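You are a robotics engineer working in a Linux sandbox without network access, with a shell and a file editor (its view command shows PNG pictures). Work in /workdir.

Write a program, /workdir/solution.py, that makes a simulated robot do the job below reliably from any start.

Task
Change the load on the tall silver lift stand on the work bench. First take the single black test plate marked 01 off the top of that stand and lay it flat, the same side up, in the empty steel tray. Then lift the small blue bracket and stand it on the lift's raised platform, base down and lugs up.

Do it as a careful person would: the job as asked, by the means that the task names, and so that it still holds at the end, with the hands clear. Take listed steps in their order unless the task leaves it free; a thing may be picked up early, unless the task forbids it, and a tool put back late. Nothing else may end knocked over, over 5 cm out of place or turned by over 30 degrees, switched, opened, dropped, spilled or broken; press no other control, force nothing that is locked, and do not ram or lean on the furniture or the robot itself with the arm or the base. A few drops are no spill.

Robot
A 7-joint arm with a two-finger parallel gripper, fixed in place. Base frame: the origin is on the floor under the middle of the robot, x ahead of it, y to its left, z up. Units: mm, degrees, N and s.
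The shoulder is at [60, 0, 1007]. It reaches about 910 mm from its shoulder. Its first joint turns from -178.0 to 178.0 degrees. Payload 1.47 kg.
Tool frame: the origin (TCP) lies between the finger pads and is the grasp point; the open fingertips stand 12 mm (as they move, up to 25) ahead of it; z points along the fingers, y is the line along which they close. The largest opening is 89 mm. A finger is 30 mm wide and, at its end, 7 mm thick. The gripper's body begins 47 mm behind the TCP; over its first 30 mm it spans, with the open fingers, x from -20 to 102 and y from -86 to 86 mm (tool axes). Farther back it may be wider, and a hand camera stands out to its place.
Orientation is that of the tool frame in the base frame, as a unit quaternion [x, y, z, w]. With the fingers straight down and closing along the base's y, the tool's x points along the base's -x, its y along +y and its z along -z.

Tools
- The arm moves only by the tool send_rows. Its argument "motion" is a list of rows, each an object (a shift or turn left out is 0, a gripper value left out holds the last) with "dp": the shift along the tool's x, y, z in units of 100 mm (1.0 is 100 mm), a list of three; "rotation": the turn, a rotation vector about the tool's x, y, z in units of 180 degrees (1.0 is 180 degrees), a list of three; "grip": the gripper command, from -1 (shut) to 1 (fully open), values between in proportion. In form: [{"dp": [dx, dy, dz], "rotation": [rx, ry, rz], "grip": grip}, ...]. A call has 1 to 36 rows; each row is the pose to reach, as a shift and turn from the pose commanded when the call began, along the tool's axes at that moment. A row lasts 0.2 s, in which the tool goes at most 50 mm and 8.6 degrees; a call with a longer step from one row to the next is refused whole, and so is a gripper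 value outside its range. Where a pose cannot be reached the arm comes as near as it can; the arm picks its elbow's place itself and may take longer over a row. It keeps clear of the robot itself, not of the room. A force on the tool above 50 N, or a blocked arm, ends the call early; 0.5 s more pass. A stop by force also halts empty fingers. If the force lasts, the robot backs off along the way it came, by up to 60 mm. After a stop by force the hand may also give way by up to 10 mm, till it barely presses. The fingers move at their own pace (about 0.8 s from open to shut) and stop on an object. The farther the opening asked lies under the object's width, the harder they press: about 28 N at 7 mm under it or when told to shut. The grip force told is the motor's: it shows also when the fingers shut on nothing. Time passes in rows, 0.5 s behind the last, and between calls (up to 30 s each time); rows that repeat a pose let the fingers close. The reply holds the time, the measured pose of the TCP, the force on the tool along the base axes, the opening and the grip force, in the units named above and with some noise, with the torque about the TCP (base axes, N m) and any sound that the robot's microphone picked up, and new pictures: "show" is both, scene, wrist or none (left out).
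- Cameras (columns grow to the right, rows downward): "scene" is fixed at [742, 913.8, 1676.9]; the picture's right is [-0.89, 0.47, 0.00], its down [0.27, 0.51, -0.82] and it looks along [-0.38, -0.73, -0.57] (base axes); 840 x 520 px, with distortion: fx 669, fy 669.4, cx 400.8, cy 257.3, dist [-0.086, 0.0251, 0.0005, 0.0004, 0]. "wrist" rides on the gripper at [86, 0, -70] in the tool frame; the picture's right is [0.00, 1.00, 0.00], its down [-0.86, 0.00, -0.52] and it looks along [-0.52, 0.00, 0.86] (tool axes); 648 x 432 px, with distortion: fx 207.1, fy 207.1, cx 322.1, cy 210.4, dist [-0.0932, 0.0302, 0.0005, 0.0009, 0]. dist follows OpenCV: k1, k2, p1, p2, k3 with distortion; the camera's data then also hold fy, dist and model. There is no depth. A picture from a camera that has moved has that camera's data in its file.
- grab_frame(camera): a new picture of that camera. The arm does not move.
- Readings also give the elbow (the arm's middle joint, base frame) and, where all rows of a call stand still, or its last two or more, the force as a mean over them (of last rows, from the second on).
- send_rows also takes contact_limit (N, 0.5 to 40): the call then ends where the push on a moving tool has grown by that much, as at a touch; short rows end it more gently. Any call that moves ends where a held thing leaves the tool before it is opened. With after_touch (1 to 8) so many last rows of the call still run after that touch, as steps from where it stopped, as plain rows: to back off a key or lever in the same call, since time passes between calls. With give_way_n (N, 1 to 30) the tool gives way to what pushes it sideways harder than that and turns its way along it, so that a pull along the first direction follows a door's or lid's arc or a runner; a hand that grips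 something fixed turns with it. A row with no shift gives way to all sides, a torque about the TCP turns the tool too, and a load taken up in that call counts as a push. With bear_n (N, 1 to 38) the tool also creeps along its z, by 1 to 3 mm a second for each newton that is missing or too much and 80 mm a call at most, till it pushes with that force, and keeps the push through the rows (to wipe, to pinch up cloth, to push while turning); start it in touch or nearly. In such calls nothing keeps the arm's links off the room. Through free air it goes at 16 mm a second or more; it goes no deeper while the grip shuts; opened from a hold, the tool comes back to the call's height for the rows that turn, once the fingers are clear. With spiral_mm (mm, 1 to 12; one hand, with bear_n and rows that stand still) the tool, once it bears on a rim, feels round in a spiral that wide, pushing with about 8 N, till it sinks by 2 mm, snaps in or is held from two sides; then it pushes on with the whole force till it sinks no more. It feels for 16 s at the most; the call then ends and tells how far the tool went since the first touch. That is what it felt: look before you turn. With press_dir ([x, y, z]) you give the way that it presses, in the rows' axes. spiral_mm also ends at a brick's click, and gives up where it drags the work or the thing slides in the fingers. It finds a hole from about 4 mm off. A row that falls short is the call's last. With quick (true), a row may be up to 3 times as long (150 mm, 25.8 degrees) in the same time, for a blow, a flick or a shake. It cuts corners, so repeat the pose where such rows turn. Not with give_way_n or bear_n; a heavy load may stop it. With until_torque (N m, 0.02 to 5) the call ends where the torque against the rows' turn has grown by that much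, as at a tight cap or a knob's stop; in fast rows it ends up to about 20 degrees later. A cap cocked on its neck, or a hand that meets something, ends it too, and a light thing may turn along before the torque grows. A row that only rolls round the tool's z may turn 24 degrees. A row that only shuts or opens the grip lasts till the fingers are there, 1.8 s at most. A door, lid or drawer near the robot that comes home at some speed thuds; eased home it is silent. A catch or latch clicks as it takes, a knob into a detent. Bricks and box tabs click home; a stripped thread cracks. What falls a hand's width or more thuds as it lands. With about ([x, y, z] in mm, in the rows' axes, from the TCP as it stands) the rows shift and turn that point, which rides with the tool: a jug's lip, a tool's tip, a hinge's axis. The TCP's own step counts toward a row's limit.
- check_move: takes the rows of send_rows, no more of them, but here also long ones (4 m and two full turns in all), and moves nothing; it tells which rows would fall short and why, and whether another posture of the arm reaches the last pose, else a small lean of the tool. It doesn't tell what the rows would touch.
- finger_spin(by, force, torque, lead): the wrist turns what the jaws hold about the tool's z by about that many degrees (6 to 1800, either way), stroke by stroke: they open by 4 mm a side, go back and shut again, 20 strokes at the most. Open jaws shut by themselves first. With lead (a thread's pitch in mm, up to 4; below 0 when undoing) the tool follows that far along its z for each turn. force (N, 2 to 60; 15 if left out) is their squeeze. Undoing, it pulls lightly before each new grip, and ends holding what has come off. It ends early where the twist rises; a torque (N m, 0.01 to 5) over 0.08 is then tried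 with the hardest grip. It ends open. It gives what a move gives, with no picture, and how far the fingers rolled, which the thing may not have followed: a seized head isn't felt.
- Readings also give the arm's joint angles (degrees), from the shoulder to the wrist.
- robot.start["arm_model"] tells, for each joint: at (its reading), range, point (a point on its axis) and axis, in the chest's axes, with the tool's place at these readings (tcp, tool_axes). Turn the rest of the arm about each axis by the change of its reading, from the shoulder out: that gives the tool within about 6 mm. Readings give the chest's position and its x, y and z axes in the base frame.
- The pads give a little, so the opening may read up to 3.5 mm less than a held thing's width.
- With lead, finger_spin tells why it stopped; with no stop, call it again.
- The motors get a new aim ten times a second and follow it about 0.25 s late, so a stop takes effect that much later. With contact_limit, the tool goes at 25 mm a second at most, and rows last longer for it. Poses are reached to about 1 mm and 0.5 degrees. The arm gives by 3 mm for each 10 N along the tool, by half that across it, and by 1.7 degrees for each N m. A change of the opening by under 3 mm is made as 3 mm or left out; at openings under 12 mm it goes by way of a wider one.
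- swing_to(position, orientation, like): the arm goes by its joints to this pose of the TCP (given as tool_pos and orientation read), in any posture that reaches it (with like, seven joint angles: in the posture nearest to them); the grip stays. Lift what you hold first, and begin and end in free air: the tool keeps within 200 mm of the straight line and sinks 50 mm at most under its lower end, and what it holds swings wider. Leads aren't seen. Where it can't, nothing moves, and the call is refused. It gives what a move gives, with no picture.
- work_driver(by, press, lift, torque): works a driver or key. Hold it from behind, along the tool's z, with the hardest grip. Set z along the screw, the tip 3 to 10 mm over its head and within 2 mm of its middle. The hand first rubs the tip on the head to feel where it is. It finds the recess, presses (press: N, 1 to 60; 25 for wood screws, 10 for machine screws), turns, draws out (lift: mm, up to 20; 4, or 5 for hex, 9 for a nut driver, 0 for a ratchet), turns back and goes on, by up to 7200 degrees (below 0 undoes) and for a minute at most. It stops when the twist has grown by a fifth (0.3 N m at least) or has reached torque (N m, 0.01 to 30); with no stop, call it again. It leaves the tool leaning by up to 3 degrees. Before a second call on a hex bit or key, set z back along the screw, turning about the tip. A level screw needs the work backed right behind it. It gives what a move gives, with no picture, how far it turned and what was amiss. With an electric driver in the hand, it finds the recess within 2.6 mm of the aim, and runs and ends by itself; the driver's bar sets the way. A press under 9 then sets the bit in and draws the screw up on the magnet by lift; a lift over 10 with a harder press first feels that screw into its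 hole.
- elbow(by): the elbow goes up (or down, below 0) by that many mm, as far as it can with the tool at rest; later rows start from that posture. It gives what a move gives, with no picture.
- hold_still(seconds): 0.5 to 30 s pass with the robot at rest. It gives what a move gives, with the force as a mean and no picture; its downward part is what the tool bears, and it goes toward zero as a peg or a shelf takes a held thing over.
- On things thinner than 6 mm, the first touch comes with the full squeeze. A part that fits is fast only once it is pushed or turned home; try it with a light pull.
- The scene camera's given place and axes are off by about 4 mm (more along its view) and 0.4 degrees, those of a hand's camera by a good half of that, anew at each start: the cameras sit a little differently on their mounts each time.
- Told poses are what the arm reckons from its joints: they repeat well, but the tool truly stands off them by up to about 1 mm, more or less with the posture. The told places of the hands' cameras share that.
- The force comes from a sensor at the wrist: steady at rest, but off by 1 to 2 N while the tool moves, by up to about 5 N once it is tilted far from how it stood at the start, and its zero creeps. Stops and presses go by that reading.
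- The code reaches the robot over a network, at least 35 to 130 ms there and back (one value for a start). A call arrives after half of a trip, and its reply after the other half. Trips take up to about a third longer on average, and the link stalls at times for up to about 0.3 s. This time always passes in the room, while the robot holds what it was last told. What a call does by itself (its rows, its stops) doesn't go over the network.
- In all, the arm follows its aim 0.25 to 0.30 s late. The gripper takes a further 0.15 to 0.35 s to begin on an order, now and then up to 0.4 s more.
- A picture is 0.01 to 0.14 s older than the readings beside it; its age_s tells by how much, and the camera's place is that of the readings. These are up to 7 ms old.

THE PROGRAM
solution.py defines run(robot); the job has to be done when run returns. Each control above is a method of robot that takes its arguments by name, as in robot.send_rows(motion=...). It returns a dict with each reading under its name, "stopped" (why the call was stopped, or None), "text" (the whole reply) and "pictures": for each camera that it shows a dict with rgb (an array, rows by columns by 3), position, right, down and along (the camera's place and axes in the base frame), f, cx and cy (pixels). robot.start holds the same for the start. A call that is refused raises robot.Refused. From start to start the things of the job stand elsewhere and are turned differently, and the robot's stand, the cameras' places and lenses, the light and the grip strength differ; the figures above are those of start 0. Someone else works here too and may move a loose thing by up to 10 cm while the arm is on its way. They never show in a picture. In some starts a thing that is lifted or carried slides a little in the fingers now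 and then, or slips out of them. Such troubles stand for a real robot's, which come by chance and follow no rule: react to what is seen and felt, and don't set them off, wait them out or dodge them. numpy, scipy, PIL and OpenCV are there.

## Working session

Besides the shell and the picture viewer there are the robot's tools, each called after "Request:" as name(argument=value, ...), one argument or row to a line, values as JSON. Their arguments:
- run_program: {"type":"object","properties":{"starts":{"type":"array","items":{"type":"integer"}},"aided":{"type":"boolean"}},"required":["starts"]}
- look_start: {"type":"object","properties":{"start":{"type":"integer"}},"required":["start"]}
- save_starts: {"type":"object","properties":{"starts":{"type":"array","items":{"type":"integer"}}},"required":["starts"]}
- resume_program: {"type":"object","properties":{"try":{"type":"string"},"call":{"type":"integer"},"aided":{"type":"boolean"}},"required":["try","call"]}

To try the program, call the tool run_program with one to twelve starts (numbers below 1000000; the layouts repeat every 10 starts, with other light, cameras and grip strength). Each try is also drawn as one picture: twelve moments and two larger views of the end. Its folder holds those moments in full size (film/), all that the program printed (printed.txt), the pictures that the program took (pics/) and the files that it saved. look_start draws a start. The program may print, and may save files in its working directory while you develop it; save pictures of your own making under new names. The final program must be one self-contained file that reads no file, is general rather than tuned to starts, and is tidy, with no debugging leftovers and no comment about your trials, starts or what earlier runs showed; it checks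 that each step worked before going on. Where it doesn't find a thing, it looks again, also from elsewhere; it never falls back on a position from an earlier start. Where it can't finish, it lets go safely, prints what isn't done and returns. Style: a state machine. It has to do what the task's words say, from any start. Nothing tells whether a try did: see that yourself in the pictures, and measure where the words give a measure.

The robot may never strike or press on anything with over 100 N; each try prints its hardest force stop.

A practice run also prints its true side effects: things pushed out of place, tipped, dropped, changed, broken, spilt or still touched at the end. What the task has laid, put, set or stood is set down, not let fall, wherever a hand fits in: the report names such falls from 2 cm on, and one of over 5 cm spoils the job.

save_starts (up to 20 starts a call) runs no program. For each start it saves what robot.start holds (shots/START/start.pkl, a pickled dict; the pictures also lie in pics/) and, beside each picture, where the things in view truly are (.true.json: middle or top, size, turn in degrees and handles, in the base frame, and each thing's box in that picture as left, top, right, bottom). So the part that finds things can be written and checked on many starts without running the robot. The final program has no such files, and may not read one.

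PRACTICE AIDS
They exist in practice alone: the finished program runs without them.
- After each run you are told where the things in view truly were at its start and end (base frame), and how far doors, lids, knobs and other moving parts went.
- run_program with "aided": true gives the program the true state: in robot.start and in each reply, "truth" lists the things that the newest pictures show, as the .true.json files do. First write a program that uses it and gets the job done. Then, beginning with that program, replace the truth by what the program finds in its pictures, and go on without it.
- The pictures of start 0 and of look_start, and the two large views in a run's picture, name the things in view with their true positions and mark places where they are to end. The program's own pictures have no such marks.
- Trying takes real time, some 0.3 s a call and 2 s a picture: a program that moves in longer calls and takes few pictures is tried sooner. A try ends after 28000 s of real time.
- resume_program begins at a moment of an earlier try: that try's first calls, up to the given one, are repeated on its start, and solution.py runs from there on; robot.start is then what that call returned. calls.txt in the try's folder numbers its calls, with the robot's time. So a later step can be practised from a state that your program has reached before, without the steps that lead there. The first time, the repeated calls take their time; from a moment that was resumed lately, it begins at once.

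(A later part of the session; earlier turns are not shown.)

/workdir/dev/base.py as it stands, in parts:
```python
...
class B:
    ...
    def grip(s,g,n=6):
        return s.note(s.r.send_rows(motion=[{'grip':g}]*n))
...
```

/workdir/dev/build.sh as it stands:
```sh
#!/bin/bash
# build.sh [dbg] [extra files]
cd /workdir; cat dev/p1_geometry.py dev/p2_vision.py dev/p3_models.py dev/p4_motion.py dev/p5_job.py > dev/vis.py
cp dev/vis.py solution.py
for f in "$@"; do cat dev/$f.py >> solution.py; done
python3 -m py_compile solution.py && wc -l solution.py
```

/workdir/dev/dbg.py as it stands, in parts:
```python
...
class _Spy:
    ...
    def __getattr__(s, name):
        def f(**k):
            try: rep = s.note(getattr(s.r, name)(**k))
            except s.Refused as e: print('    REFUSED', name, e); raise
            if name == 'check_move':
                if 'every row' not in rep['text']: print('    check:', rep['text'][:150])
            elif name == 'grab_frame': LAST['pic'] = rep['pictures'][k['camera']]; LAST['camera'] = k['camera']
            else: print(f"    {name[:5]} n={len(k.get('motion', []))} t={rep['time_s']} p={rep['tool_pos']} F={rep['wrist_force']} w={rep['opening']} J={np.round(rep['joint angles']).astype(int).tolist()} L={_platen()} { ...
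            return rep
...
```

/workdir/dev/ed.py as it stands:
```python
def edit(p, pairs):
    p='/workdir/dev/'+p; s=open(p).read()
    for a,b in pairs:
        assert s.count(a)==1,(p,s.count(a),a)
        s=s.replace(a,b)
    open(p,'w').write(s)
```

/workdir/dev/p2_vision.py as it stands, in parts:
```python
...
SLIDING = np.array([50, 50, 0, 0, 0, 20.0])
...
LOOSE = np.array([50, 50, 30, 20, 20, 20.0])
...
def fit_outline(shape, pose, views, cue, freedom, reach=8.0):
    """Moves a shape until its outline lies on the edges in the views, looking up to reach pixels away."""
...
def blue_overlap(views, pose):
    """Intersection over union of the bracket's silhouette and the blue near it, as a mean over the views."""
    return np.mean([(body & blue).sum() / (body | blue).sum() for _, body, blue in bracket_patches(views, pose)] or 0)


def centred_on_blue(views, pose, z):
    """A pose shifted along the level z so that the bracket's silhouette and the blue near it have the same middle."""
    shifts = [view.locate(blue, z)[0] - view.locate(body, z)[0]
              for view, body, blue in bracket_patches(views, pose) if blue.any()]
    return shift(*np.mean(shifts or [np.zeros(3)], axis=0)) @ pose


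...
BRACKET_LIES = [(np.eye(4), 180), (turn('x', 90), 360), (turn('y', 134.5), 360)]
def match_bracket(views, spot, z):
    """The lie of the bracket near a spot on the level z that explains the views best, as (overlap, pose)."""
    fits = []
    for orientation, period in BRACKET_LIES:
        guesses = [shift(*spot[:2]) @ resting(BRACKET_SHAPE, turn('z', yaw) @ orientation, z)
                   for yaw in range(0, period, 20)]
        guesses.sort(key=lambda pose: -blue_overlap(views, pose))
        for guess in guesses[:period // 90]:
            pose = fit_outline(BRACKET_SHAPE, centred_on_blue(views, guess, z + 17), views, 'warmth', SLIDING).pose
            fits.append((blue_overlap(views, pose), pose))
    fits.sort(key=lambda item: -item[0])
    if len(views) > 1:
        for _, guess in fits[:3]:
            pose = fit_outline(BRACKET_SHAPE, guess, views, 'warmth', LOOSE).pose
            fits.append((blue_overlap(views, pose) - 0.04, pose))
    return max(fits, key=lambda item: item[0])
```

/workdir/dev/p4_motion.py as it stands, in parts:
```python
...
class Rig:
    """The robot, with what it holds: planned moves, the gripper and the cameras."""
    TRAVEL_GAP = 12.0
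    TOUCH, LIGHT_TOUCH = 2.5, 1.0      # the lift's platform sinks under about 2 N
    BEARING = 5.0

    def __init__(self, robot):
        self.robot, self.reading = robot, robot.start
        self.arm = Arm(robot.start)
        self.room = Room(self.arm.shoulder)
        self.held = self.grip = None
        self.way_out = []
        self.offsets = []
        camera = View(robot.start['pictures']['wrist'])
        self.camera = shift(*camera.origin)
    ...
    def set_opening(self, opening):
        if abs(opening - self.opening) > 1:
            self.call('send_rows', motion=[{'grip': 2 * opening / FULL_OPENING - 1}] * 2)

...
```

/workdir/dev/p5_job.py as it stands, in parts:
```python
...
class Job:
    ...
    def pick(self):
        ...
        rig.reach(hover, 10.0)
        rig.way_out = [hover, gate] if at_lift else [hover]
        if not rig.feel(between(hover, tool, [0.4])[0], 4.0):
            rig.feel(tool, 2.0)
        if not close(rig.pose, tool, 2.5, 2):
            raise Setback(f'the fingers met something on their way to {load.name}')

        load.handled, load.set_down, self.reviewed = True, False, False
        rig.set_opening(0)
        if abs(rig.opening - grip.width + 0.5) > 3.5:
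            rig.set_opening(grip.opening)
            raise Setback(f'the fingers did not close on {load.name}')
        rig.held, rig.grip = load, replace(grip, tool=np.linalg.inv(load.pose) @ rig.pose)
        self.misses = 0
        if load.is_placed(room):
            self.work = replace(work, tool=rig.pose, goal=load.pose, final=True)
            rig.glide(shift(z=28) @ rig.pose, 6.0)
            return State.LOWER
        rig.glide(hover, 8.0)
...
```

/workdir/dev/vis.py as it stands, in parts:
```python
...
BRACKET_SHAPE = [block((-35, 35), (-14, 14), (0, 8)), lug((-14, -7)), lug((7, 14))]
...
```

View /tmp/onlift.png

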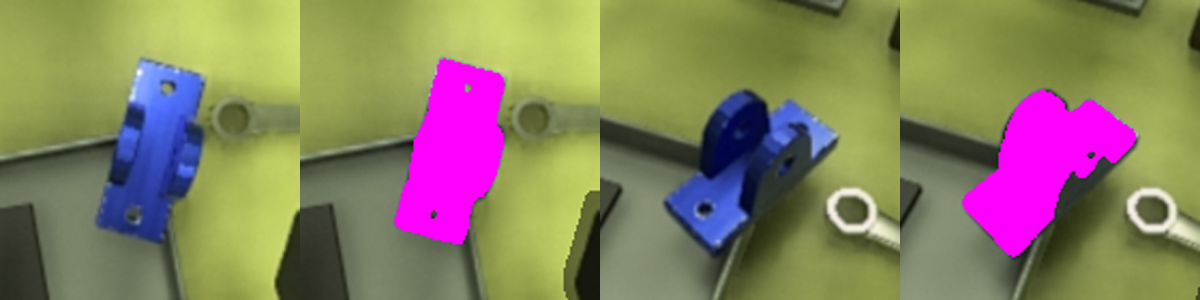

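```bash
cd /workdir/dev && python3 - <<'E'
from ed import edit
edit('p2_vision.py',[
('''        guesses.sort(key=lambda pose: -blue_overlap(views, pose))
        for guess in guesses[:period // 90]:
            pose = fit_outline(BRACKET_SHAPE, centred_on_blue(views, guess, z + 17), views, 'warmth', SLIDING).pose
            fits.append((blue_overlap(views, pose), pose))
    fits.sort(key=lambda item: -item[0])
    if len(views) > 1:
        for _, guess in fits[:3]:
            pose = fit_outline(BRACKET_SHAPE, guess, views, 'warmth', LOOSE).pose
            fits.append((blue_overlap(views, pose) - 0.04, pose))
''','''        lying = max((fit_outline(BRACKET_SHAPE, centred_on_blue(views, guess, z + 17), views, 'warmth', SLIDING).pose
                     for guess in sorted(guesses, key=overlap, reverse=True)[:period // 90]), key=overlap)
        propped = fit_outline(BRACKET_SHAPE, lying, views, 'warmth', LOOSE).pose
        fits += [(overlap(lying), lying), (overlap(propped) - 0.04, propped)]
'''),
('''    fits = []
    for orientation, period in BRACKET_LIES:
''','''    overlap, fits = functools.partial(blue_overlap, views), []
    for orientation, period in BRACKET_LIES:
''')])
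edit('p5_job.py',[('''        rig.set_opening(0)
        if abs(rig.opening - grip.width + 0.5) > 3.5:
''','''        rig.set_opening(grip.width - rig.SQUEEZE)
        if abs(rig.opening - grip.width + 0.5) > 3.5:
''')])
edit('p4_motion.py',[('''    BEARING = 5.0
''','''    BEARING = 5.0
    SQUEEZE = 12.0                     # gives the full grip; fingers that shut farther on nothing would hit the bench
''')])
E
sed -i "s/w={rep\['opening'\]} J=/w={rep['opening']} g={rep.get('gripper_force')} J=/" dbg.py
cd /workdir && dev/build.sh && OMP_NUM_THREADS=1 timeout 570 python3 dev/t_rec2.py vis
```

```text
1642 solution.py
vis 274 right; cpu 0.76; mean err 0.87; lowest
  0.65 err 1.1 dt 0.5 off 5 tilt 135 019_start37 21
  0.65 err 1.3 dt 0.5 off 16 tilt 135 019_start37 17
  0.78 err 1.1 dt 0.5 off 100 tilt 135 028_start70 19
  0.79 err 1.7 dt 0.0 off 4 tilt 0 031_start78 11
  0.79 err 1.8 dt 0.0 off 4 tilt 0 030_start78 13
0 wrong; highest
```

```bash
cd /workdir && cat dev/t_neg.py; OMP_NUM_THREADS=1 timeout 500 python3 dev/t_neg.py 2>&1 | tail -15; dev/build.sh dbg
```

```text
import sys; sys.path.insert(0,'/workdir/dev')
from util import *; import vis as V, re, os
res=[]; t0=time.time()
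for run in sorted(glob.glob('/workdir/runs/01[4789]_*')):
    fs=sorted(glob.glob(run+'/v_*.pkl')); k=0; done=[]
    while k<len(fs)-1 and time.time()-t0<400:
        d=pickle.load(open(fs[k],'rb'))
        if d['state'] not in (['inspect'],['survey'],['search']): k+=1; continue
        (d1,v1),(d2,v2)=load_view(fs[k],V),load_view(fs[k+1],V); k+=2
        if d2['state']!=d['state']: k-=1; continue
        t=d2['truth'].get('small blue bracket')
        if t is None or t['centre'][2]>1000: continue
        for spot in V.blue_spots(v1,917):
            if np.linalg.norm(spot-t['centre'])<80 or np.linalg.norm(spot-(330,290,917))>600 or len(done)>2: continue
            done.append(spot); s,p=V.match_bracket([v1,v2],spot,900)
            res.append((s,*spot[:2],os.path.basename(run),k-1,d['state'][0]))
print(len(res)); [print('  %.2f at %.0f %.0f %s %d %s'%r) for r in sorted(res)[::-1][:10]]
22
  0.45 at 642 745 019_start39 11 inspect
  0.41 at 646 742 017_start31 5 inspect
  0.40 at 571 815 019_start37 5 inspect
  0.39 at 572 768 019_start37 5 inspect
  0.32 at 833 590 019_start39 11 inspect
  0.29 at 762 659 019_start37 5 inspect
  0.28 at 646 768 017_start35 5 inspect
  0.27 at 733 691 019_start39 11 inspect
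  0.26 at 554 561 017_start33 1 survey
  0.23 at 608 781 018_start46 1 survey
1713 solution.py
```

Request:
run_program(
  starts=[90,91,92,93,94,95,96,97,98,99],
  aided=true,
)

```text
start 90: the program ran to its end; ended at 241 s after 169 calls; force stops 0; side effects: none; picture: runs/036_start90/film.png
truly, at the start (base frame, mm): black test plate middle [597.0, 514.0, 1216.0], turned -43.0 degrees; parts tray top [333.0, 363.0, 903.0], turned -64.0 degrees; small blue bracket middle [533.0, 88.0, 919.0], turned 169.0 degrees; lift platen top top [597.0, 514.0, 1213.0], turned -45.0 degrees
truly, at the end (base frame, mm): black test plate middle [333.0, 363.0, 906.0], turned 26.0 degrees; parts tray top [333.0, 363.0, 903.0], turned -64.0 degrees; small blue bracket middle [598.0, 514.0, 1232.0], turned -135.0 degrees; lift platen top top [597.0, 514.0, 1213.0], turned -45.0 degrees; lift platen middle [597.0, 514.0, 1181.0], slid to 99.7 (shut 0.0, open 100.0)
truly, parts that move: lift platen slides from 0 (shut) to 100 (open) mm: 100 at the start, 99.7 to 100 on the way, 99.7 at the end; air start button slides from 0 (shut) to 3 (open) mm: -0 at the start, -0 to -0 on the way, -0 at the end; air vent button slides from 0 (shut) to 3 (open) mm: -0 at the start, -0 to -0 on the way, -0 at the end; lift lever turns from -25 (shut) to 25 (open) degrees: 25 at the start, 25 to 25 on the way, 25 at the end

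start 91: the program ran to its end; ended at 234 s after 165 calls; force stops 0; side effects: none; picture: runs/036_start91/film.png
truly, at the start (base frame, mm): black test plate middle [561.0, 407.0, 1216.0], turned -43.0 degrees; parts tray top [214.0, 302.0, 903.0], turned 30.0 degrees; small blue bracket middle [332.0, 133.0, 919.0], turned 26.0 degrees; lift platen top top [561.0, 407.0, 1213.0], turned -45.0 degrees; lift platen middle [561.0, 407.0, 1181.0], slid to 100.0 (shut 0.0, open 100.0)
truly, at the end (base frame, mm): black test plate middle [214.0, 301.0, 906.0], turned 120.0 degrees; parts tray top [214.0, 302.0, 903.0], turned 30.0 degrees; small blue bracket middle [561.0, 409.0, 1232.0], turned 45.0 degrees; lift platen top top [561.0, 407.0, 1213.0], turned -45.0 degrees; lift platen middle [561.0, 407.0, 1181.0], slid to 99.8 (shut 0.0, open 100.0)
truly, parts that move: lift platen slides from 0 (shut) to 100 (open) mm: 100 at the start, 99.8 to 100 on the way, 99.8 at the end; air start button slides from 0 (shut) to 3 (open) mm: -0 at the start, -0 to -0 on the way, -0 at the end; air vent button slides from 0 (shut) to 3 (open) mm: -0 at the start, -0 to -0 on the way, -0 at the end; lift lever turns from -25 (shut) to 25 (open) degrees: 25 at the start, 25 to 25 on the way, 25 at the end

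start 92: the program ran to its end; ended at 108 s after 68 calls; force stops 0; side effects: none; picture: runs/036_start92/film.png
truly, at the start (base frame, mm): black test plate middle [526.0, 443.0, 1216.0], turned -43.0 degrees; parts tray top [327.0, 314.0, 903.0], turned 141.0 degrees; small blue bracket middle [407.0, 91.0, 919.0], turned 141.0 degrees; lift platen top top [526.0, 443.0, 1213.0], turned -45.0 degrees; lift platen middle [526.0, 443.0, 1181.0], slid to 100.0 (shut 0.0, open 100.0)
truly, at the end (base frame, mm): black test plate middle [326.0, 314.0, 906.0], turned -39.0 degrees; parts tray top [327.0, 314.0, 903.0], turned 141.0 degrees; small blue bracket middle [526.0, 443.0, 1232.0], turned -135.0 degrees; lift platen top top [526.0, 443.0, 1213.0], turned -45.0 degrees; lift platen middle [526.0, 443.0, 1181.0], slid to 99.7 (shut 0.0, open 100.0)
truly, parts that move: lift platen slides from 0 (shut) to 100 (open) mm: 100 at the start, 99.7 to 100 on the way, 99.7 at the end; air start button slides from 0 (shut) to 3 (open) mm: -0 at the start, -0 to -0 on the way, -0 at the end; air vent button slides from 0 (shut) to 3 (open) mm: -0 at the start, -0 to -0 on the way, -0 at the end; lift lever turns from -25 (shut) to 25 (open) degrees: 25 at the start, 25 to 25 on the way, 25 at the end

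start 93: the program ran to its end; ended at 106 s after 67 calls; force stops 0; side effects: none; picture: runs/036_start93/film.png
truly, at the start (base frame, mm): black test plate middle [491.0, 478.0, 1216.0], turned -43.0 degrees; parts tray top [254.0, 459.0, 903.0], turned 58.0 degrees; small blue bracket middle [394.0, 180.0, 919.0], turned 42.0 degrees; lift platen top top [491.0, 478.0, 1213.0], turned -45.0 degrees; spanner middle [451.0, 287.0, 904.0], turned -48.0 degrees; hex key middle [557.0, 167.0, 902.0], turned -42.0 degrees; lift platen middle [491.0, 478.0, 1181.0], slid to 100.0 (shut 0.0, open 100.0)
truly, at the end (base frame, mm): black test plate middle [253.0, 459.0, 906.0], turned -32.0 degrees; parts tray top [254.0, 459.0, 903.0], turned 58.0 degrees; small blue bracket middle [490.0, 477.0, 1232.0], turned 45.0 degrees; lift platen top top [491.0, 478.0, 1213.0], turned -45.0 degrees; lift platen middle [491.0, 478.0, 1181.0], slid to 99.6 (shut 0.0, open 100.0)
truly, parts that move: lift platen slides from 0 (shut) to 100 (open) mm: 100 at the start, 99.6 to 100 on the way, 99.6 at the end; air start button slides from 0 (shut) to 3 (open) mm: -0 at the start, -0 to -0 on the way, -0 at the end; air vent button slides from 0 (shut) to 3 (open) mm: -0 at the start, -0 to -0 on the way, -0 at the end; lift lever turns from -25 (shut) to 25 (open) degrees: 25 at the start, 25 to 25 on the way, 25 at the end; pusher slides from 0 (shut) to 112 (open) mm: 0 at the start, 0 to 0 on the way, 0 at the end

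start 94: the program ran to its end; ended at 147 s after 89 calls; force stops 0; side effects: none; picture: runs/036_start94/film.png
truly, at the start (base frame, mm): black test plate middle [561.0, 478.0, 1216.0], turned -43.0 degrees; parts tray top [406.0, 450.0, 903.0], turned 123.0 degrees; small blue bracket middle [573.0, -15.0, 919.0], turned 7.0 degrees; lift platen top top [561.0, 478.0, 1213.0], turned -45.0 degrees
truly, at the end (base frame, mm): black test plate middle [406.0, 450.0, 906.0], turned -57.0 degrees; parts tray top [406.0, 450.0, 903.0], turned 123.0 degrees; small blue bracket middle [561.0, 479.0, 1232.0], turned 45.0 degrees; lift platen top top [561.0, 478.0, 1213.0], turned -45.0 degrees; lift platen middle [561.0, 478.0, 1181.0], slid to 99.6 (shut 0.0, open 100.0)
truly, parts that move: lift platen slides from 0 (shut) to 100 (open) mm: 100 at the start, 99.6 to 100 on the way, 99.6 at the end; air start button slides from 0 (shut) to 3 (open) mm: -0 at the start, -0 to -0 on the way, -0 at the end; air vent button slides from 0 (shut) to 3 (open) mm: -0 at the start, -0 to -0 on the way, -0 at the end; lift lever turns from -25 (shut) to 25 (open) degrees: 25 at the start, 25 to 25 on the way, 25 at the end

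start 95: the program ran to its end; ended at 125 s after 81 calls; force stops 0; side effects: none; picture: runs/036_start95/film.png
truly, at the start (base frame, mm): black test plate middle [561.0, 478.0, 1216.0], turned -43.0 degrees; parts tray top [330.0, 381.0, 903.0], turned -133.0 degrees; small blue bracket middle [532.0, 77.0, 919.0], turned -17.0 degrees; lift platen top top [561.0, 478.0, 1213.0], turned -45.0 degrees
truly, at the end (base frame, mm): black test plate middle [329.0, 380.0, 906.0], turned -43.0 degrees; parts tray top [330.0, 382.0, 903.0], turned -133.0 degrees; small blue bracket middle [561.0, 480.0, 1232.0], turned 45.0 degrees; lift platen top top [561.0, 478.0, 1213.0], turned -45.0 degrees; lift platen middle [561.0, 478.0, 1181.0], slid to 99.9 (shut 0.0, open 100.0)
truly, parts that move: lift platen slides from 0 (shut) to 100 (open) mm: 100 at the start, 99.9 to 100 on the way, 99.9 at the end; air start button slides from 0 (shut) to 3 (open) mm: -0 at the start, -0 to -0 on the way, -0 at the end; air vent button slides from 0 (shut) to 3 (open) mm: -0 at the start, -0 to -0 on the way, -0 at the end; lift lever turns from -25 (shut) to 25 (open) degrees: 25 at the start, 25 to 25 on the way, 25 at the end

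start 96: the program ran to its end; ended at 218 s after 140 calls; force stops 0; side effects: none; picture: runs/036_start96/film.png
truly, at the start (base frame, mm): black test plate middle [526.0, 443.0, 1216.0], turned -43.0 degrees; parts tray top [175.0, 377.0, 903.0], turned 137.0 degrees; small blue bracket middle [245.0, 234.0, 919.0], turned -140.0 degrees; lift platen top top [526.0, 443.0, 1213.0], turned -45.0 degrees; lift platen middle [526.0, 443.0, 1181.0], slid to 100.0 (shut 0.0, open 100.0)
truly, at the end (base frame, mm): black test plate middle [194.0, 351.0, 906.0], turned -31.0 degrees; parts tray top [178.0, 379.0, 903.0], turned 138.0 degrees; small blue bracket middle [526.0, 443.0, 1232.0], turned 45.0 degrees; lift platen top top [526.0, 443.0, 1213.0], turned -45.0 degrees; lift platen middle [526.0, 443.0, 1181.0], slid to 99.7 (shut 0.0, open 100.0)
truly, parts that move: lift platen slides from 0 (shut) to 100 (open) mm: 100 at the start, 99.7 to 100 on the way, 99.7 at the end; air start button slides from 0 (shut) to 3 (open) mm: -0 at the start, -0 to -0 on the way, -0 at the end; air vent button slides from 0 (shut) to 3 (open) mm: -0 at the start, -0 to -0 on the way, -0 at the end; lift lever turns from -25 (shut) to 25 (open) degrees: 25 at the start, 25 to 25 on the way, 25 at the end; pusher slides from 0 (shut) to 112 (open) mm: 0 at the start, 0 to 0 on the way, 0 at the end

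start 97: the program ran to its end; ended at 137 s after 93 calls; force stops 0; side effects: none; picture: runs/036_start97/film.png
truly, at the start (base frame, mm): black test plate middle [491.0, 478.0, 1216.0], turned -43.0 degrees; parts tray top [290.0, 266.0, 903.0], turned 53.0 degrees; small blue bracket middle [472.0, -52.0, 919.0], turned -61.0 degrees; lift platen top top [491.0, 478.0, 1213.0], turned -45.0 degrees
truly, at the end (base frame, mm): black test plate middle [290.0, 267.0, 906.0], turned -127.0 degrees; parts tray top [290.0, 266.0, 903.0], turned 53.0 degrees; small blue bracket middle [492.0, 479.0, 1232.0], turned 45.0 degrees; lift platen top top [491.0, 478.0, 1213.0], turned -45.0 degrees; lift platen middle [491.0, 478.0, 1181.0], slid to 99.7 (shut 0.0, open 100.0)
truly, parts that move: lift platen slides from 0 (shut) to 100 (open) mm: 100 at the start, 99.7 to 100 on the way, 99.7 at the end; air start button slides from 0 (shut) to 3 (open) mm: -0 at the start, -0 to -0 on the way, -0 at the end; air vent button slides from 0 (shut) to 3 (open) mm: -0 at the start, -0 to -0 on the way, -0 at the end; lift lever turns from -25 (shut) to 25 (open) degrees: 25 at the start, 25 to 25 on the way, 25 at the end

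start 98: the program ran to its end; ended at 114 s after 67 calls; force stops 0; side effects: none; picture: runs/036_start98/film.png
truly, at the start (base frame, mm): black test plate middle [597.0, 513.0, 1216.0], turned -43.0 degrees; parts tray top [204.0, 421.0, 903.0], turned 170.0 degrees; small blue bracket middle [321.0, 270.0, 919.0], turned -34.0 degrees; lift platen top top [597.0, 513.0, 1213.0], turned -45.0 degrees
truly, at the end (base frame, mm): black test plate middle [204.0, 420.0, 906.0], turned -11.0 degrees; parts tray top [204.0, 421.0, 903.0], turned 170.0 degrees; small blue bracket middle [598.0, 514.0, 1232.0], turned -135.0 degrees; lift platen top top [597.0, 513.0, 1213.0], turned -45.0 degrees; lift platen middle [597.0, 513.0, 1181.0], slid to 99.8 (shut 0.0, open 100.0)
truly, parts that move: lift platen slides from 0 (shut) to 100 (open) mm: 100 at the start, 99.8 to 100 on the way, 99.8 at the end; air start button slides from 0 (shut) to 3 (open) mm: -0 at the start, -0 to -0 on the way, -0 at the end; air vent button slides from 0 (shut) to 3 (open) mm: -0 at the start, -0 to -0 on the way, -0 at the end; lift lever turns from -25 (shut) to 25 (open) degrees: 25 at the start, 25 to 25 on the way, 25 at the end; pusher slides from 0 (shut) to 112 (open) mm: 0 at the start, 0 to 0 on the way, 0 at the end

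start 99: the program ran to its end; ended at 110 s after 71 calls; force stops 0; side effects: none; picture: runs/036_start99/film.png
truly, at the start (base frame, mm): black test plate middle [561.0, 408.0, 1216.0], turned -43.0 degrees; parts tray top [312.0, 359.0, 903.0], turned -125.0 degrees; small blue bracket middle [354.0, 35.0, 919.0], turned -57.0 degrees; lift platen top top [561.0, 408.0, 1213.0], turned -45.0 degrees
truly, at the end (base frame, mm): black test plate middle [312.0, 359.0, 906.0], turned -35.0 degrees; parts tray top [312.0, 359.0, 903.0], turned -125.0 degrees; small blue bracket middle [562.0, 409.0, 1232.0], turned 45.0 degrees; lift platen top top [561.0, 408.0, 1213.0], turned -45.0 degrees; lift platen middle [561.0, 408.0, 1181.0], slid to 99.8 (shut 0.0, open 100.0)
truly, parts that move: lift platen slides from 0 (shut) to 100 (open) mm: 100 at the start, 99.8 to 100 on the way, 99.8 at the end; air start button slides from 0 (shut) to 3 (open) mm: -0 at the start, -0 to -0 on the way, -0 at the end; air vent button slides from 0 (shut) to 3 (open) mm: -0 at the start, -0 to -0 on the way, -0 at the end; lift lever turns from -25 (shut) to 25 (open) degrees: 25 at the start, 25 to 25 on the way, 25 at the end; pusher slides from 0 (shut) to 112 (open) mm: 0 at the start, 0 to 0 on the way, 0 at the end
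```

```bash
cd /workdir && for s in 90 91 92 93 94 95 96 97 98 99; do echo "== $s"; grep -E '^([A-Z_]+:|FORCED| END)' runs/036_start$s/printed.txt | cut -c1-160; grep -oE 'w=(79|80|27|28)\.[0-9] g=[0-9.]+' runs/036_start$s/printed.txt | awk -F'[= ]' '{k=int($2+1.5)>50?"plate":"bracket"; s[k]=s[k]" "$4} END{for(k in s) print "  ",k,substr(s[k],1,90)}'; done; grep -h "left the tool" runs/036_*/printed.txt | cut -c1-200; for s in 90 91 96; do grep -v '^\s*$' runs/036_start$s/printed.txt | cut -c1-200 | grep -B4 -A2 -E '^(PICK|CARRY|LOWER): .* left'; done
```

```text
== 90
PICK: the test plate left the fingers
PICK: the test plate left the fingers
PICK: the test plate left the fingers
 END {'SURVEY': 1, 'INSPECT': 5, 'PICK': 6, 'CARRY': 4, 'FIND_TRAY': 1, 'LOWER': 3, 'CHECK': 2, 'REVIEW': 1} todo []                                            
   plate  27.4 28.0 28.2 27.8 28.0 27.9 28.5 27.9 27.3 28.1 27.9 27.5 27.8 28.3 27.7 28.1 27.8 28.2
   bracket  28.1 28.0 27.8 28.5 28.1 27.8 27.9 28.1 28.0 28.1
== 91
PICK: the test plate left the fingers
CARRY: the test plate left the fingers
 END {'SURVEY': 1, 'INSPECT': 5, 'PICK': 5, 'CARRY': 3, 'LOWER': 3, 'CHECK': 2, 'REVIEW': 1} todo []                                                            
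   plate  28.3 27.9 28.1 28.1 28.1 27.8 27.9 27.3 27.9 28.3 27.8 28.0 27.9
   bracket  27.7 28.5 27.5 28.3 28.1 27.7 28.4 28.1 28.2 27.7 27.6 27.6 28.1 28.0 27.8 28.0 27.6 27.9
== 92
 END {'SURVEY': 1, 'INSPECT': 1, 'PICK': 2, 'CARRY': 2, 'LOWER': 2, 'CHECK': 2, 'REVIEW': 1} todo []                                                            
   plate  28.7 27.9 28.4 27.9 27.9 27.7 28.3 27.7 28.0 27.7
   bracket  27.4 27.9 27.6 28.2 28.1 27.9 27.9 27.6 28.0
== 93
 END {'SURVEY': 1, 'INSPECT': 1, 'PICK': 2, 'CARRY': 2, 'LOWER': 2, 'CHECK': 2, 'REVIEW': 1} todo []                                                            
   plate  19.6 20.0 20.3 19.4 19.8 20.2 20.2 20.0 19.7 19.9
   bracket  19.9 19.5 19.9 19.9 20.7 19.6 19.7 19.4
== 94
PICK: the blue bracket left the fingers
 END {'SURVEY': 1, 'INSPECT': 2, 'PICK': 3, 'CARRY': 2, 'LOWER': 2, 'CHECK': 2, 'REVIEW': 1} todo []                                                            
   plate  28.1 28.1 28.4 28.4 28.3 27.5 27.5 28.5 27.3 28.4
   bracket  27.9 27.7 28.2 27.6 27.9 28.0 27.3 28.0 27.7
== 95
LOWER: the blue bracket met something on its way down
 END {'SURVEY': 1, 'INSPECT': 1, 'PICK': 2, 'CARRY': 3, 'LOWER': 3, 'CHECK': 2, 'REVIEW': 1} todo []                                                            
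   plate  27.7 27.8 28.2 27.9 28.0 27.8 27.7 28.1 27.7 27.9 27.8
   bracket  27.8 28.2 28.3 28.0 27.6 28.0 27.3 27.9 27.9 28.0 28.3 27.9 28.0 28.2 27.3 28.3 27.9 28.0
== 96
PICK: the test plate left the fingers
PICK: the fingers did not close on the test plate
CARRY: the test plate left the fingers
PICK: there is no way to grip the test plate
 END {'SURVEY': 1, 'INSPECT': 5, 'PICK': 6, 'SLIDE': 1, 'CARRY': 2, 'LOWER': 2, 'CHECK': 2, 'REVIEW': 1} todo []                                                
   plate  27.8 28.4 28.0 27.4 28.1 28.2 27.9 27.6 28.3 27.9
   bracket  28.2 27.8 27.8 27.8 28.6 27.5 28.2 27.9
== 97
PICK: the blue bracket is not where it was
 END {'SURVEY': 1, 'INSPECT': 3, 'PICK': 3, 'CARRY': 2, 'LOWER': 2, 'CHECK': 2, 'REVIEW': 1} todo []                                                            
   plate  26.1 26.0 25.5 26.1 25.8 25.9 25.7 26.0 25.8 25.5
   bracket  25.8 25.8 25.6 26.0 26.0 26.2 26.1 25.9
== 98
 END {'SURVEY': 1, 'INSPECT': 1, 'PICK': 2, 'CARRY': 2, 'LOWER': 2, 'CHECK': 2, 'REVIEW': 1} todo []                                                            
   plate  27.8 28.1 28.1 27.7 28.0 28.0 27.3 28.1 27.8 28.1
   bracket  27.7 28.0 27.4 28.4 27.7 28.3 28.3 27.7
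== 99
 END {'SURVEY': 1, 'INSPECT': 1, 'PICK': 2, 'CARRY': 2, 'LOWER': 2, 'CHECK': 2, 'REVIEW': 1} todo []                                                            
   plate  23.3 23.2 23.2 22.9 23.2 22.5 22.9 22.5 23.4 22.9
   bracket  22.6 22.8 22.9 23.2 22.6 22.9 22.9 22.6
    send_ n=8 t=33.4 p=[514.1, 424.4, 1264.1] F=[0.3, 1.3, 1.5] w=68.0 g=0.1 J=[32, -3, 10, 95, 7, 38, -8] L=100.0 stopped in row 8: the held thing left the tool; th
    send_ n=13 t=113.5 p=[452.6, 197.7, 968.4] F=[0.2, 0.0, 0.2] w=68.0 g=0.0 J=[43, -6, -16, 123, -2, 63, 47] L=100.0 stopped in row 10: the held thing left the tool; t
    send_ n=13 t=137.4 p=[452.1, 197.8, 980.0] F=[0.2, 0.1, 0.0] w=68.0 g=0.2 J=[49, -6, -21, 121, -3, 65, 47] L=100.0 stopped in row 13: the held thing left the tool; t
    send_ n=8 t=32.7 p=[474.1, 312.7, 1262.9] F=[-0.1, 0.0, 0.0] w=68.0 g=0.0 J=[-2, -11, 31, 89, 15, 71, -18] L=100.0 stopped in row 8: the held thing left the tool; th
    send_ n=12 t=62.3 p=[274.6, 312.7, 992.7] F=[0.0, -0.4, -0.1] w=68.0 g=0.1 J=[-2, -35, 30, 150, 68, 73, -112] L=100.0 stopped in row 9: the held thing left the tool; th
    send_ n=13 t=87.8 p=[567.9, -14.0, 997.2] F=[0.5, 0.3, 0.2] w=16.0 g=0.1 J=[-12, -14, 12, 142, 33, 13, -36] L=100.0 stopped in row 13: the held thing left the tool; t
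    send_ n=8 t=31.8 p=[440.6, 351.9, 1263.5] F=[-0.2, -0.4, -0.2] w=68.0 g=0.1 J=[24, -10, 15, 89, 6, 70, -7] L=99.9 stopped in row 8: the held thing left the tool; th
    send_ n=10 t=95.3 p=[199.9, 375.5, 984.4] F=[-0.3, 0.2, -0.4] w=68.0 g=0.2 J=[46, -15, 23, 128, 4, 66, -72] L=99.9 stopped in row 9: the held thing left the tool; th
    send_ n=2 t=29.3 p=[597.7, 515.3, 1222.6] F=[-0.1, 1.4, 2.7] w=79.9 g=27.4 J=[36, 23, 10, 69, -1, 38, -3] L=100.0 
    send_ n=7 t=31.3 p=[597.1, 515.1, 1253.4] F=[0.2, 1.3, 1.5] w=79.9 g=28.0 J=[37, 25, 10, 61, -2, 44, -3] L=100.0 
    send_ n=8 t=33.4 p=[514.1, 424.4, 1264.1] F=[0.3, 1.3, 1.5] w=68.0 g=0.1 J=[32, -3, 10, 95, 7, 38, -8] L=100.0 stopped in row 8: the held thing left the tool; th
<< pick cpu 3.5 the test plate [ 597.3  514.9 1215.4] yaw 47.2 slope 0.0 TRUE [524.0, 420.0, 902.0] -28.0 tilt 180 [900.0, 905.0]
PICK: the test plate left the fingers
>> inspect
    send_ n=11 t=36.5 p=[481.1, 393.8, 1002.9] F=[0.4, 1.4, 1.5] w=68.0 g=0.0 J=[30, 0, 13, 127, 0, 19, 0] L=100.0 
--
    send_ n=20 t=109.8 p=[452.3, 198.8, 916.2] F=[0.4, 0.2, 0.0] w=86.0 g=0.1 J=[44, -2, -17, 128, -1, 54, 46] L=100.0 
    send_ n=2 t=111.2 p=[452.4, 199.0, 916.6] F=[0.7, 0.9, 1.0] w=79.9 g=28.3 J=[44, -2, -17, 128, -1, 54, 46] L=100.0 
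    send_ n=13 t=113.5 p=[452.6, 197.7, 968.4] F=[0.2, 0.0, 0.2] w=68.0 g=0.0 J=[43, -6, -16, 123, -2, 63, 47] L=100.0 stopped in row 10: the held thing left the tool; t
<< pick cpu 0.9 the test plate [452.3 198.6 902.5] yaw 71.7 slope 0.0 TRUE [452.0, 198.0, 902.0] -18.0 tilt 0 [900.0, 905.0]
PICK: the test plate left the fingers
>> inspect
    send_ n=1 t=114.4 p=[452.1, 198.7, 980.6] F=[0.1, 0.1, 0.2] w=68.0 g=0.0 J=[43, -7, -16, 122, -2, 64, 47] L=100.0 
--
    send_ n=20 t=133.0 p=[451.9, 197.5, 916.6] F=[0.4, 0.0, 0.1] w=86.0 g=0.0 J=[50, -3, -23, 128, -1, 54, 46] L=100.0 
    send_ n=2 t=134.6 p=[451.9, 197.5, 916.9] F=[0.3, -0.1, 0.7] w=79.9 g=27.7 J=[50, -3, -23, 128, -1, 54, 46] L=100.0 
    send_ n=13 t=137.4 p=[452.1, 197.8, 980.0] F=[0.2, 0.1, 0.0] w=68.0 g=0.2 J=[49, -6, -21, 121, -3, 65, 47] L=100.0 stopped in row 13: the held thing left the tool; t
<< pick cpu 0.9 the test plate [451.8 197.6 902.5] yaw 71.6 slope 0.0 TRUE [453.0, 196.0, 902.0] -18.0 tilt 0 [900.0, 905.0]
PICK: the test plate left the fingers
>> inspect
    send_ n=1 t=138.4 p=[451.9, 197.8, 980.9] F=[0.5, 0.1, 0.1] w=68.0 g=0.0 J=[49, -6, -21, 121, -3, 65, 47] L=100.0 
    send_ n=2 t=28.7 p=[559.1, 403.6, 1221.8] F=[-0.8, 0.5, 2.7] w=80.0 g=28.3 J=[9, 17, 37, 68, -9, 68, -4] L=100.0 
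    send_ n=7 t=30.7 p=[560.6, 405.2, 1251.4] F=[-0.1, -0.1, -0.5] w=80.0 g=27.9 J=[13, 22, 37, 56, -12, 76, -2] L=100.0 
    send_ n=8 t=32.7 p=[474.1, 312.7, 1262.9] F=[-0.1, 0.0, 0.0] w=68.0 g=0.0 J=[-2, -11, 31, 89, 15, 71, -18] L=100.0 stopped in row 8: the held thing left the tool; th
<< pick cpu 3.7 the test plate [ 561.4  406.4 1214.7] yaw 47.1 slope 0.0 TRUE [498.0, 356.0, 909.0] -27.0 tilt 4 [903.0, 915.0]
PICK: the test plate left the fingers
>> inspect
    send_ n=11 t=35.8 p=[440.8, 289.2, 1003.4] F=[0.1, 0.0, 0.0] w=68.0 g=0.0 J=[5, -23, 33, 144, 30, 22, -22] L=100.0 
--
>> carry
   PLAN place final True [212.5 301.1 929.9] az 120 tilt 46 cost 0.54 J [ 40. -39.  -5. 141.  44.  77. -93.]
    send_ n=12 t=62.3 p=[274.6, 312.7, 992.7] F=[0.0, -0.4, -0.1] w=68.0 g=0.1 J=[-2, -35, 30, 150, 68, 73, -112] L=100.0 stopped in row 9: the held thing left the tool; th
<< carry cpu 0.2 the test plate [497.3 354.2 905.6] yaw 62.2 slope 3.9 TRUE [352.0, 326.0, 915.0] 14.0 tilt 19 [900.0, 931.0]
CARRY: the test plate left the fingers
>> inspect
    send_ n=5 t=64.1 p=[271.4, 270.2, 1003.1] F=[0.0, -0.1, 0.0] w=68.0 g=0.0 J=[-3, -55, 31, 155, 62, 72, -86] L=100.0 
    send_ n=2 t=27.9 p=[523.7, 440.5, 1221.9] F=[-0.3, -0.6, 1.6] w=80.0 g=27.8 J=[28, 14, 18, 69, -4, 67, -1] L=100.0 
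    send_ n=7 t=29.9 p=[524.3, 440.7, 1253.0] F=[0.1, -0.3, -0.5] w=80.0 g=28.4 J=[30, 18, 18, 58, -6, 74, 0] L=99.9 
    send_ n=8 t=31.8 p=[440.6, 351.9, 1263.5] F=[-0.2, -0.4, -0.2] w=68.0 g=0.1 J=[24, -10, 15, 89, 6, 70, -7] L=99.9 stopped in row 8: the held thing left the tool; th
<< pick cpu 3.7 the test plate [ 525.9  442.7 1215.2] yaw 46.7 slope 0.0 TRUE [418.0, 354.0, 912.0] -25.0 tilt 6 [904.0, 920.0]
PICK: the test plate left the fingers
>> inspect
    send_ n=11 t=35.0 p=[411.6, 323.7, 1003.0] F=[-0.2, 0.1, -0.2] w=68.0 g=0.0 J=[27, -20, 16, 145, 15, 20, -11] L=99.9 
--
>> carry
   PLAN place final True [176.5 377.7 919.4] az 137 tilt -2 cost 0.22 J [ 67. -15.   6. 111.   0.  85. -64.]
    send_ n=10 t=95.3 p=[199.9, 375.5, 984.4] F=[-0.3, 0.2, -0.4] w=68.0 g=0.2 J=[46, -15, 23, 128, 4, 66, -72] L=99.9 stopped in row 9: the held thing left the tool; th
<< carry cpu 0.2 the test plate [414.6 348.6 906.7] yaw 64.1 slope 6.3 TRUE [233.0, 362.0, 917.0] -41.0 tilt 14 [904.0, 929.0]
CARRY: the test plate left the fingers
>> inspect
    send_ n=11 t=98.3 p=[208.3, 331.7, 1003.2] F=[-0.1, 0.4, -0.5] w=68.0 g=0.1 J=[48, -41, 6, 156, 41, 47, -70] L=99.9 
```

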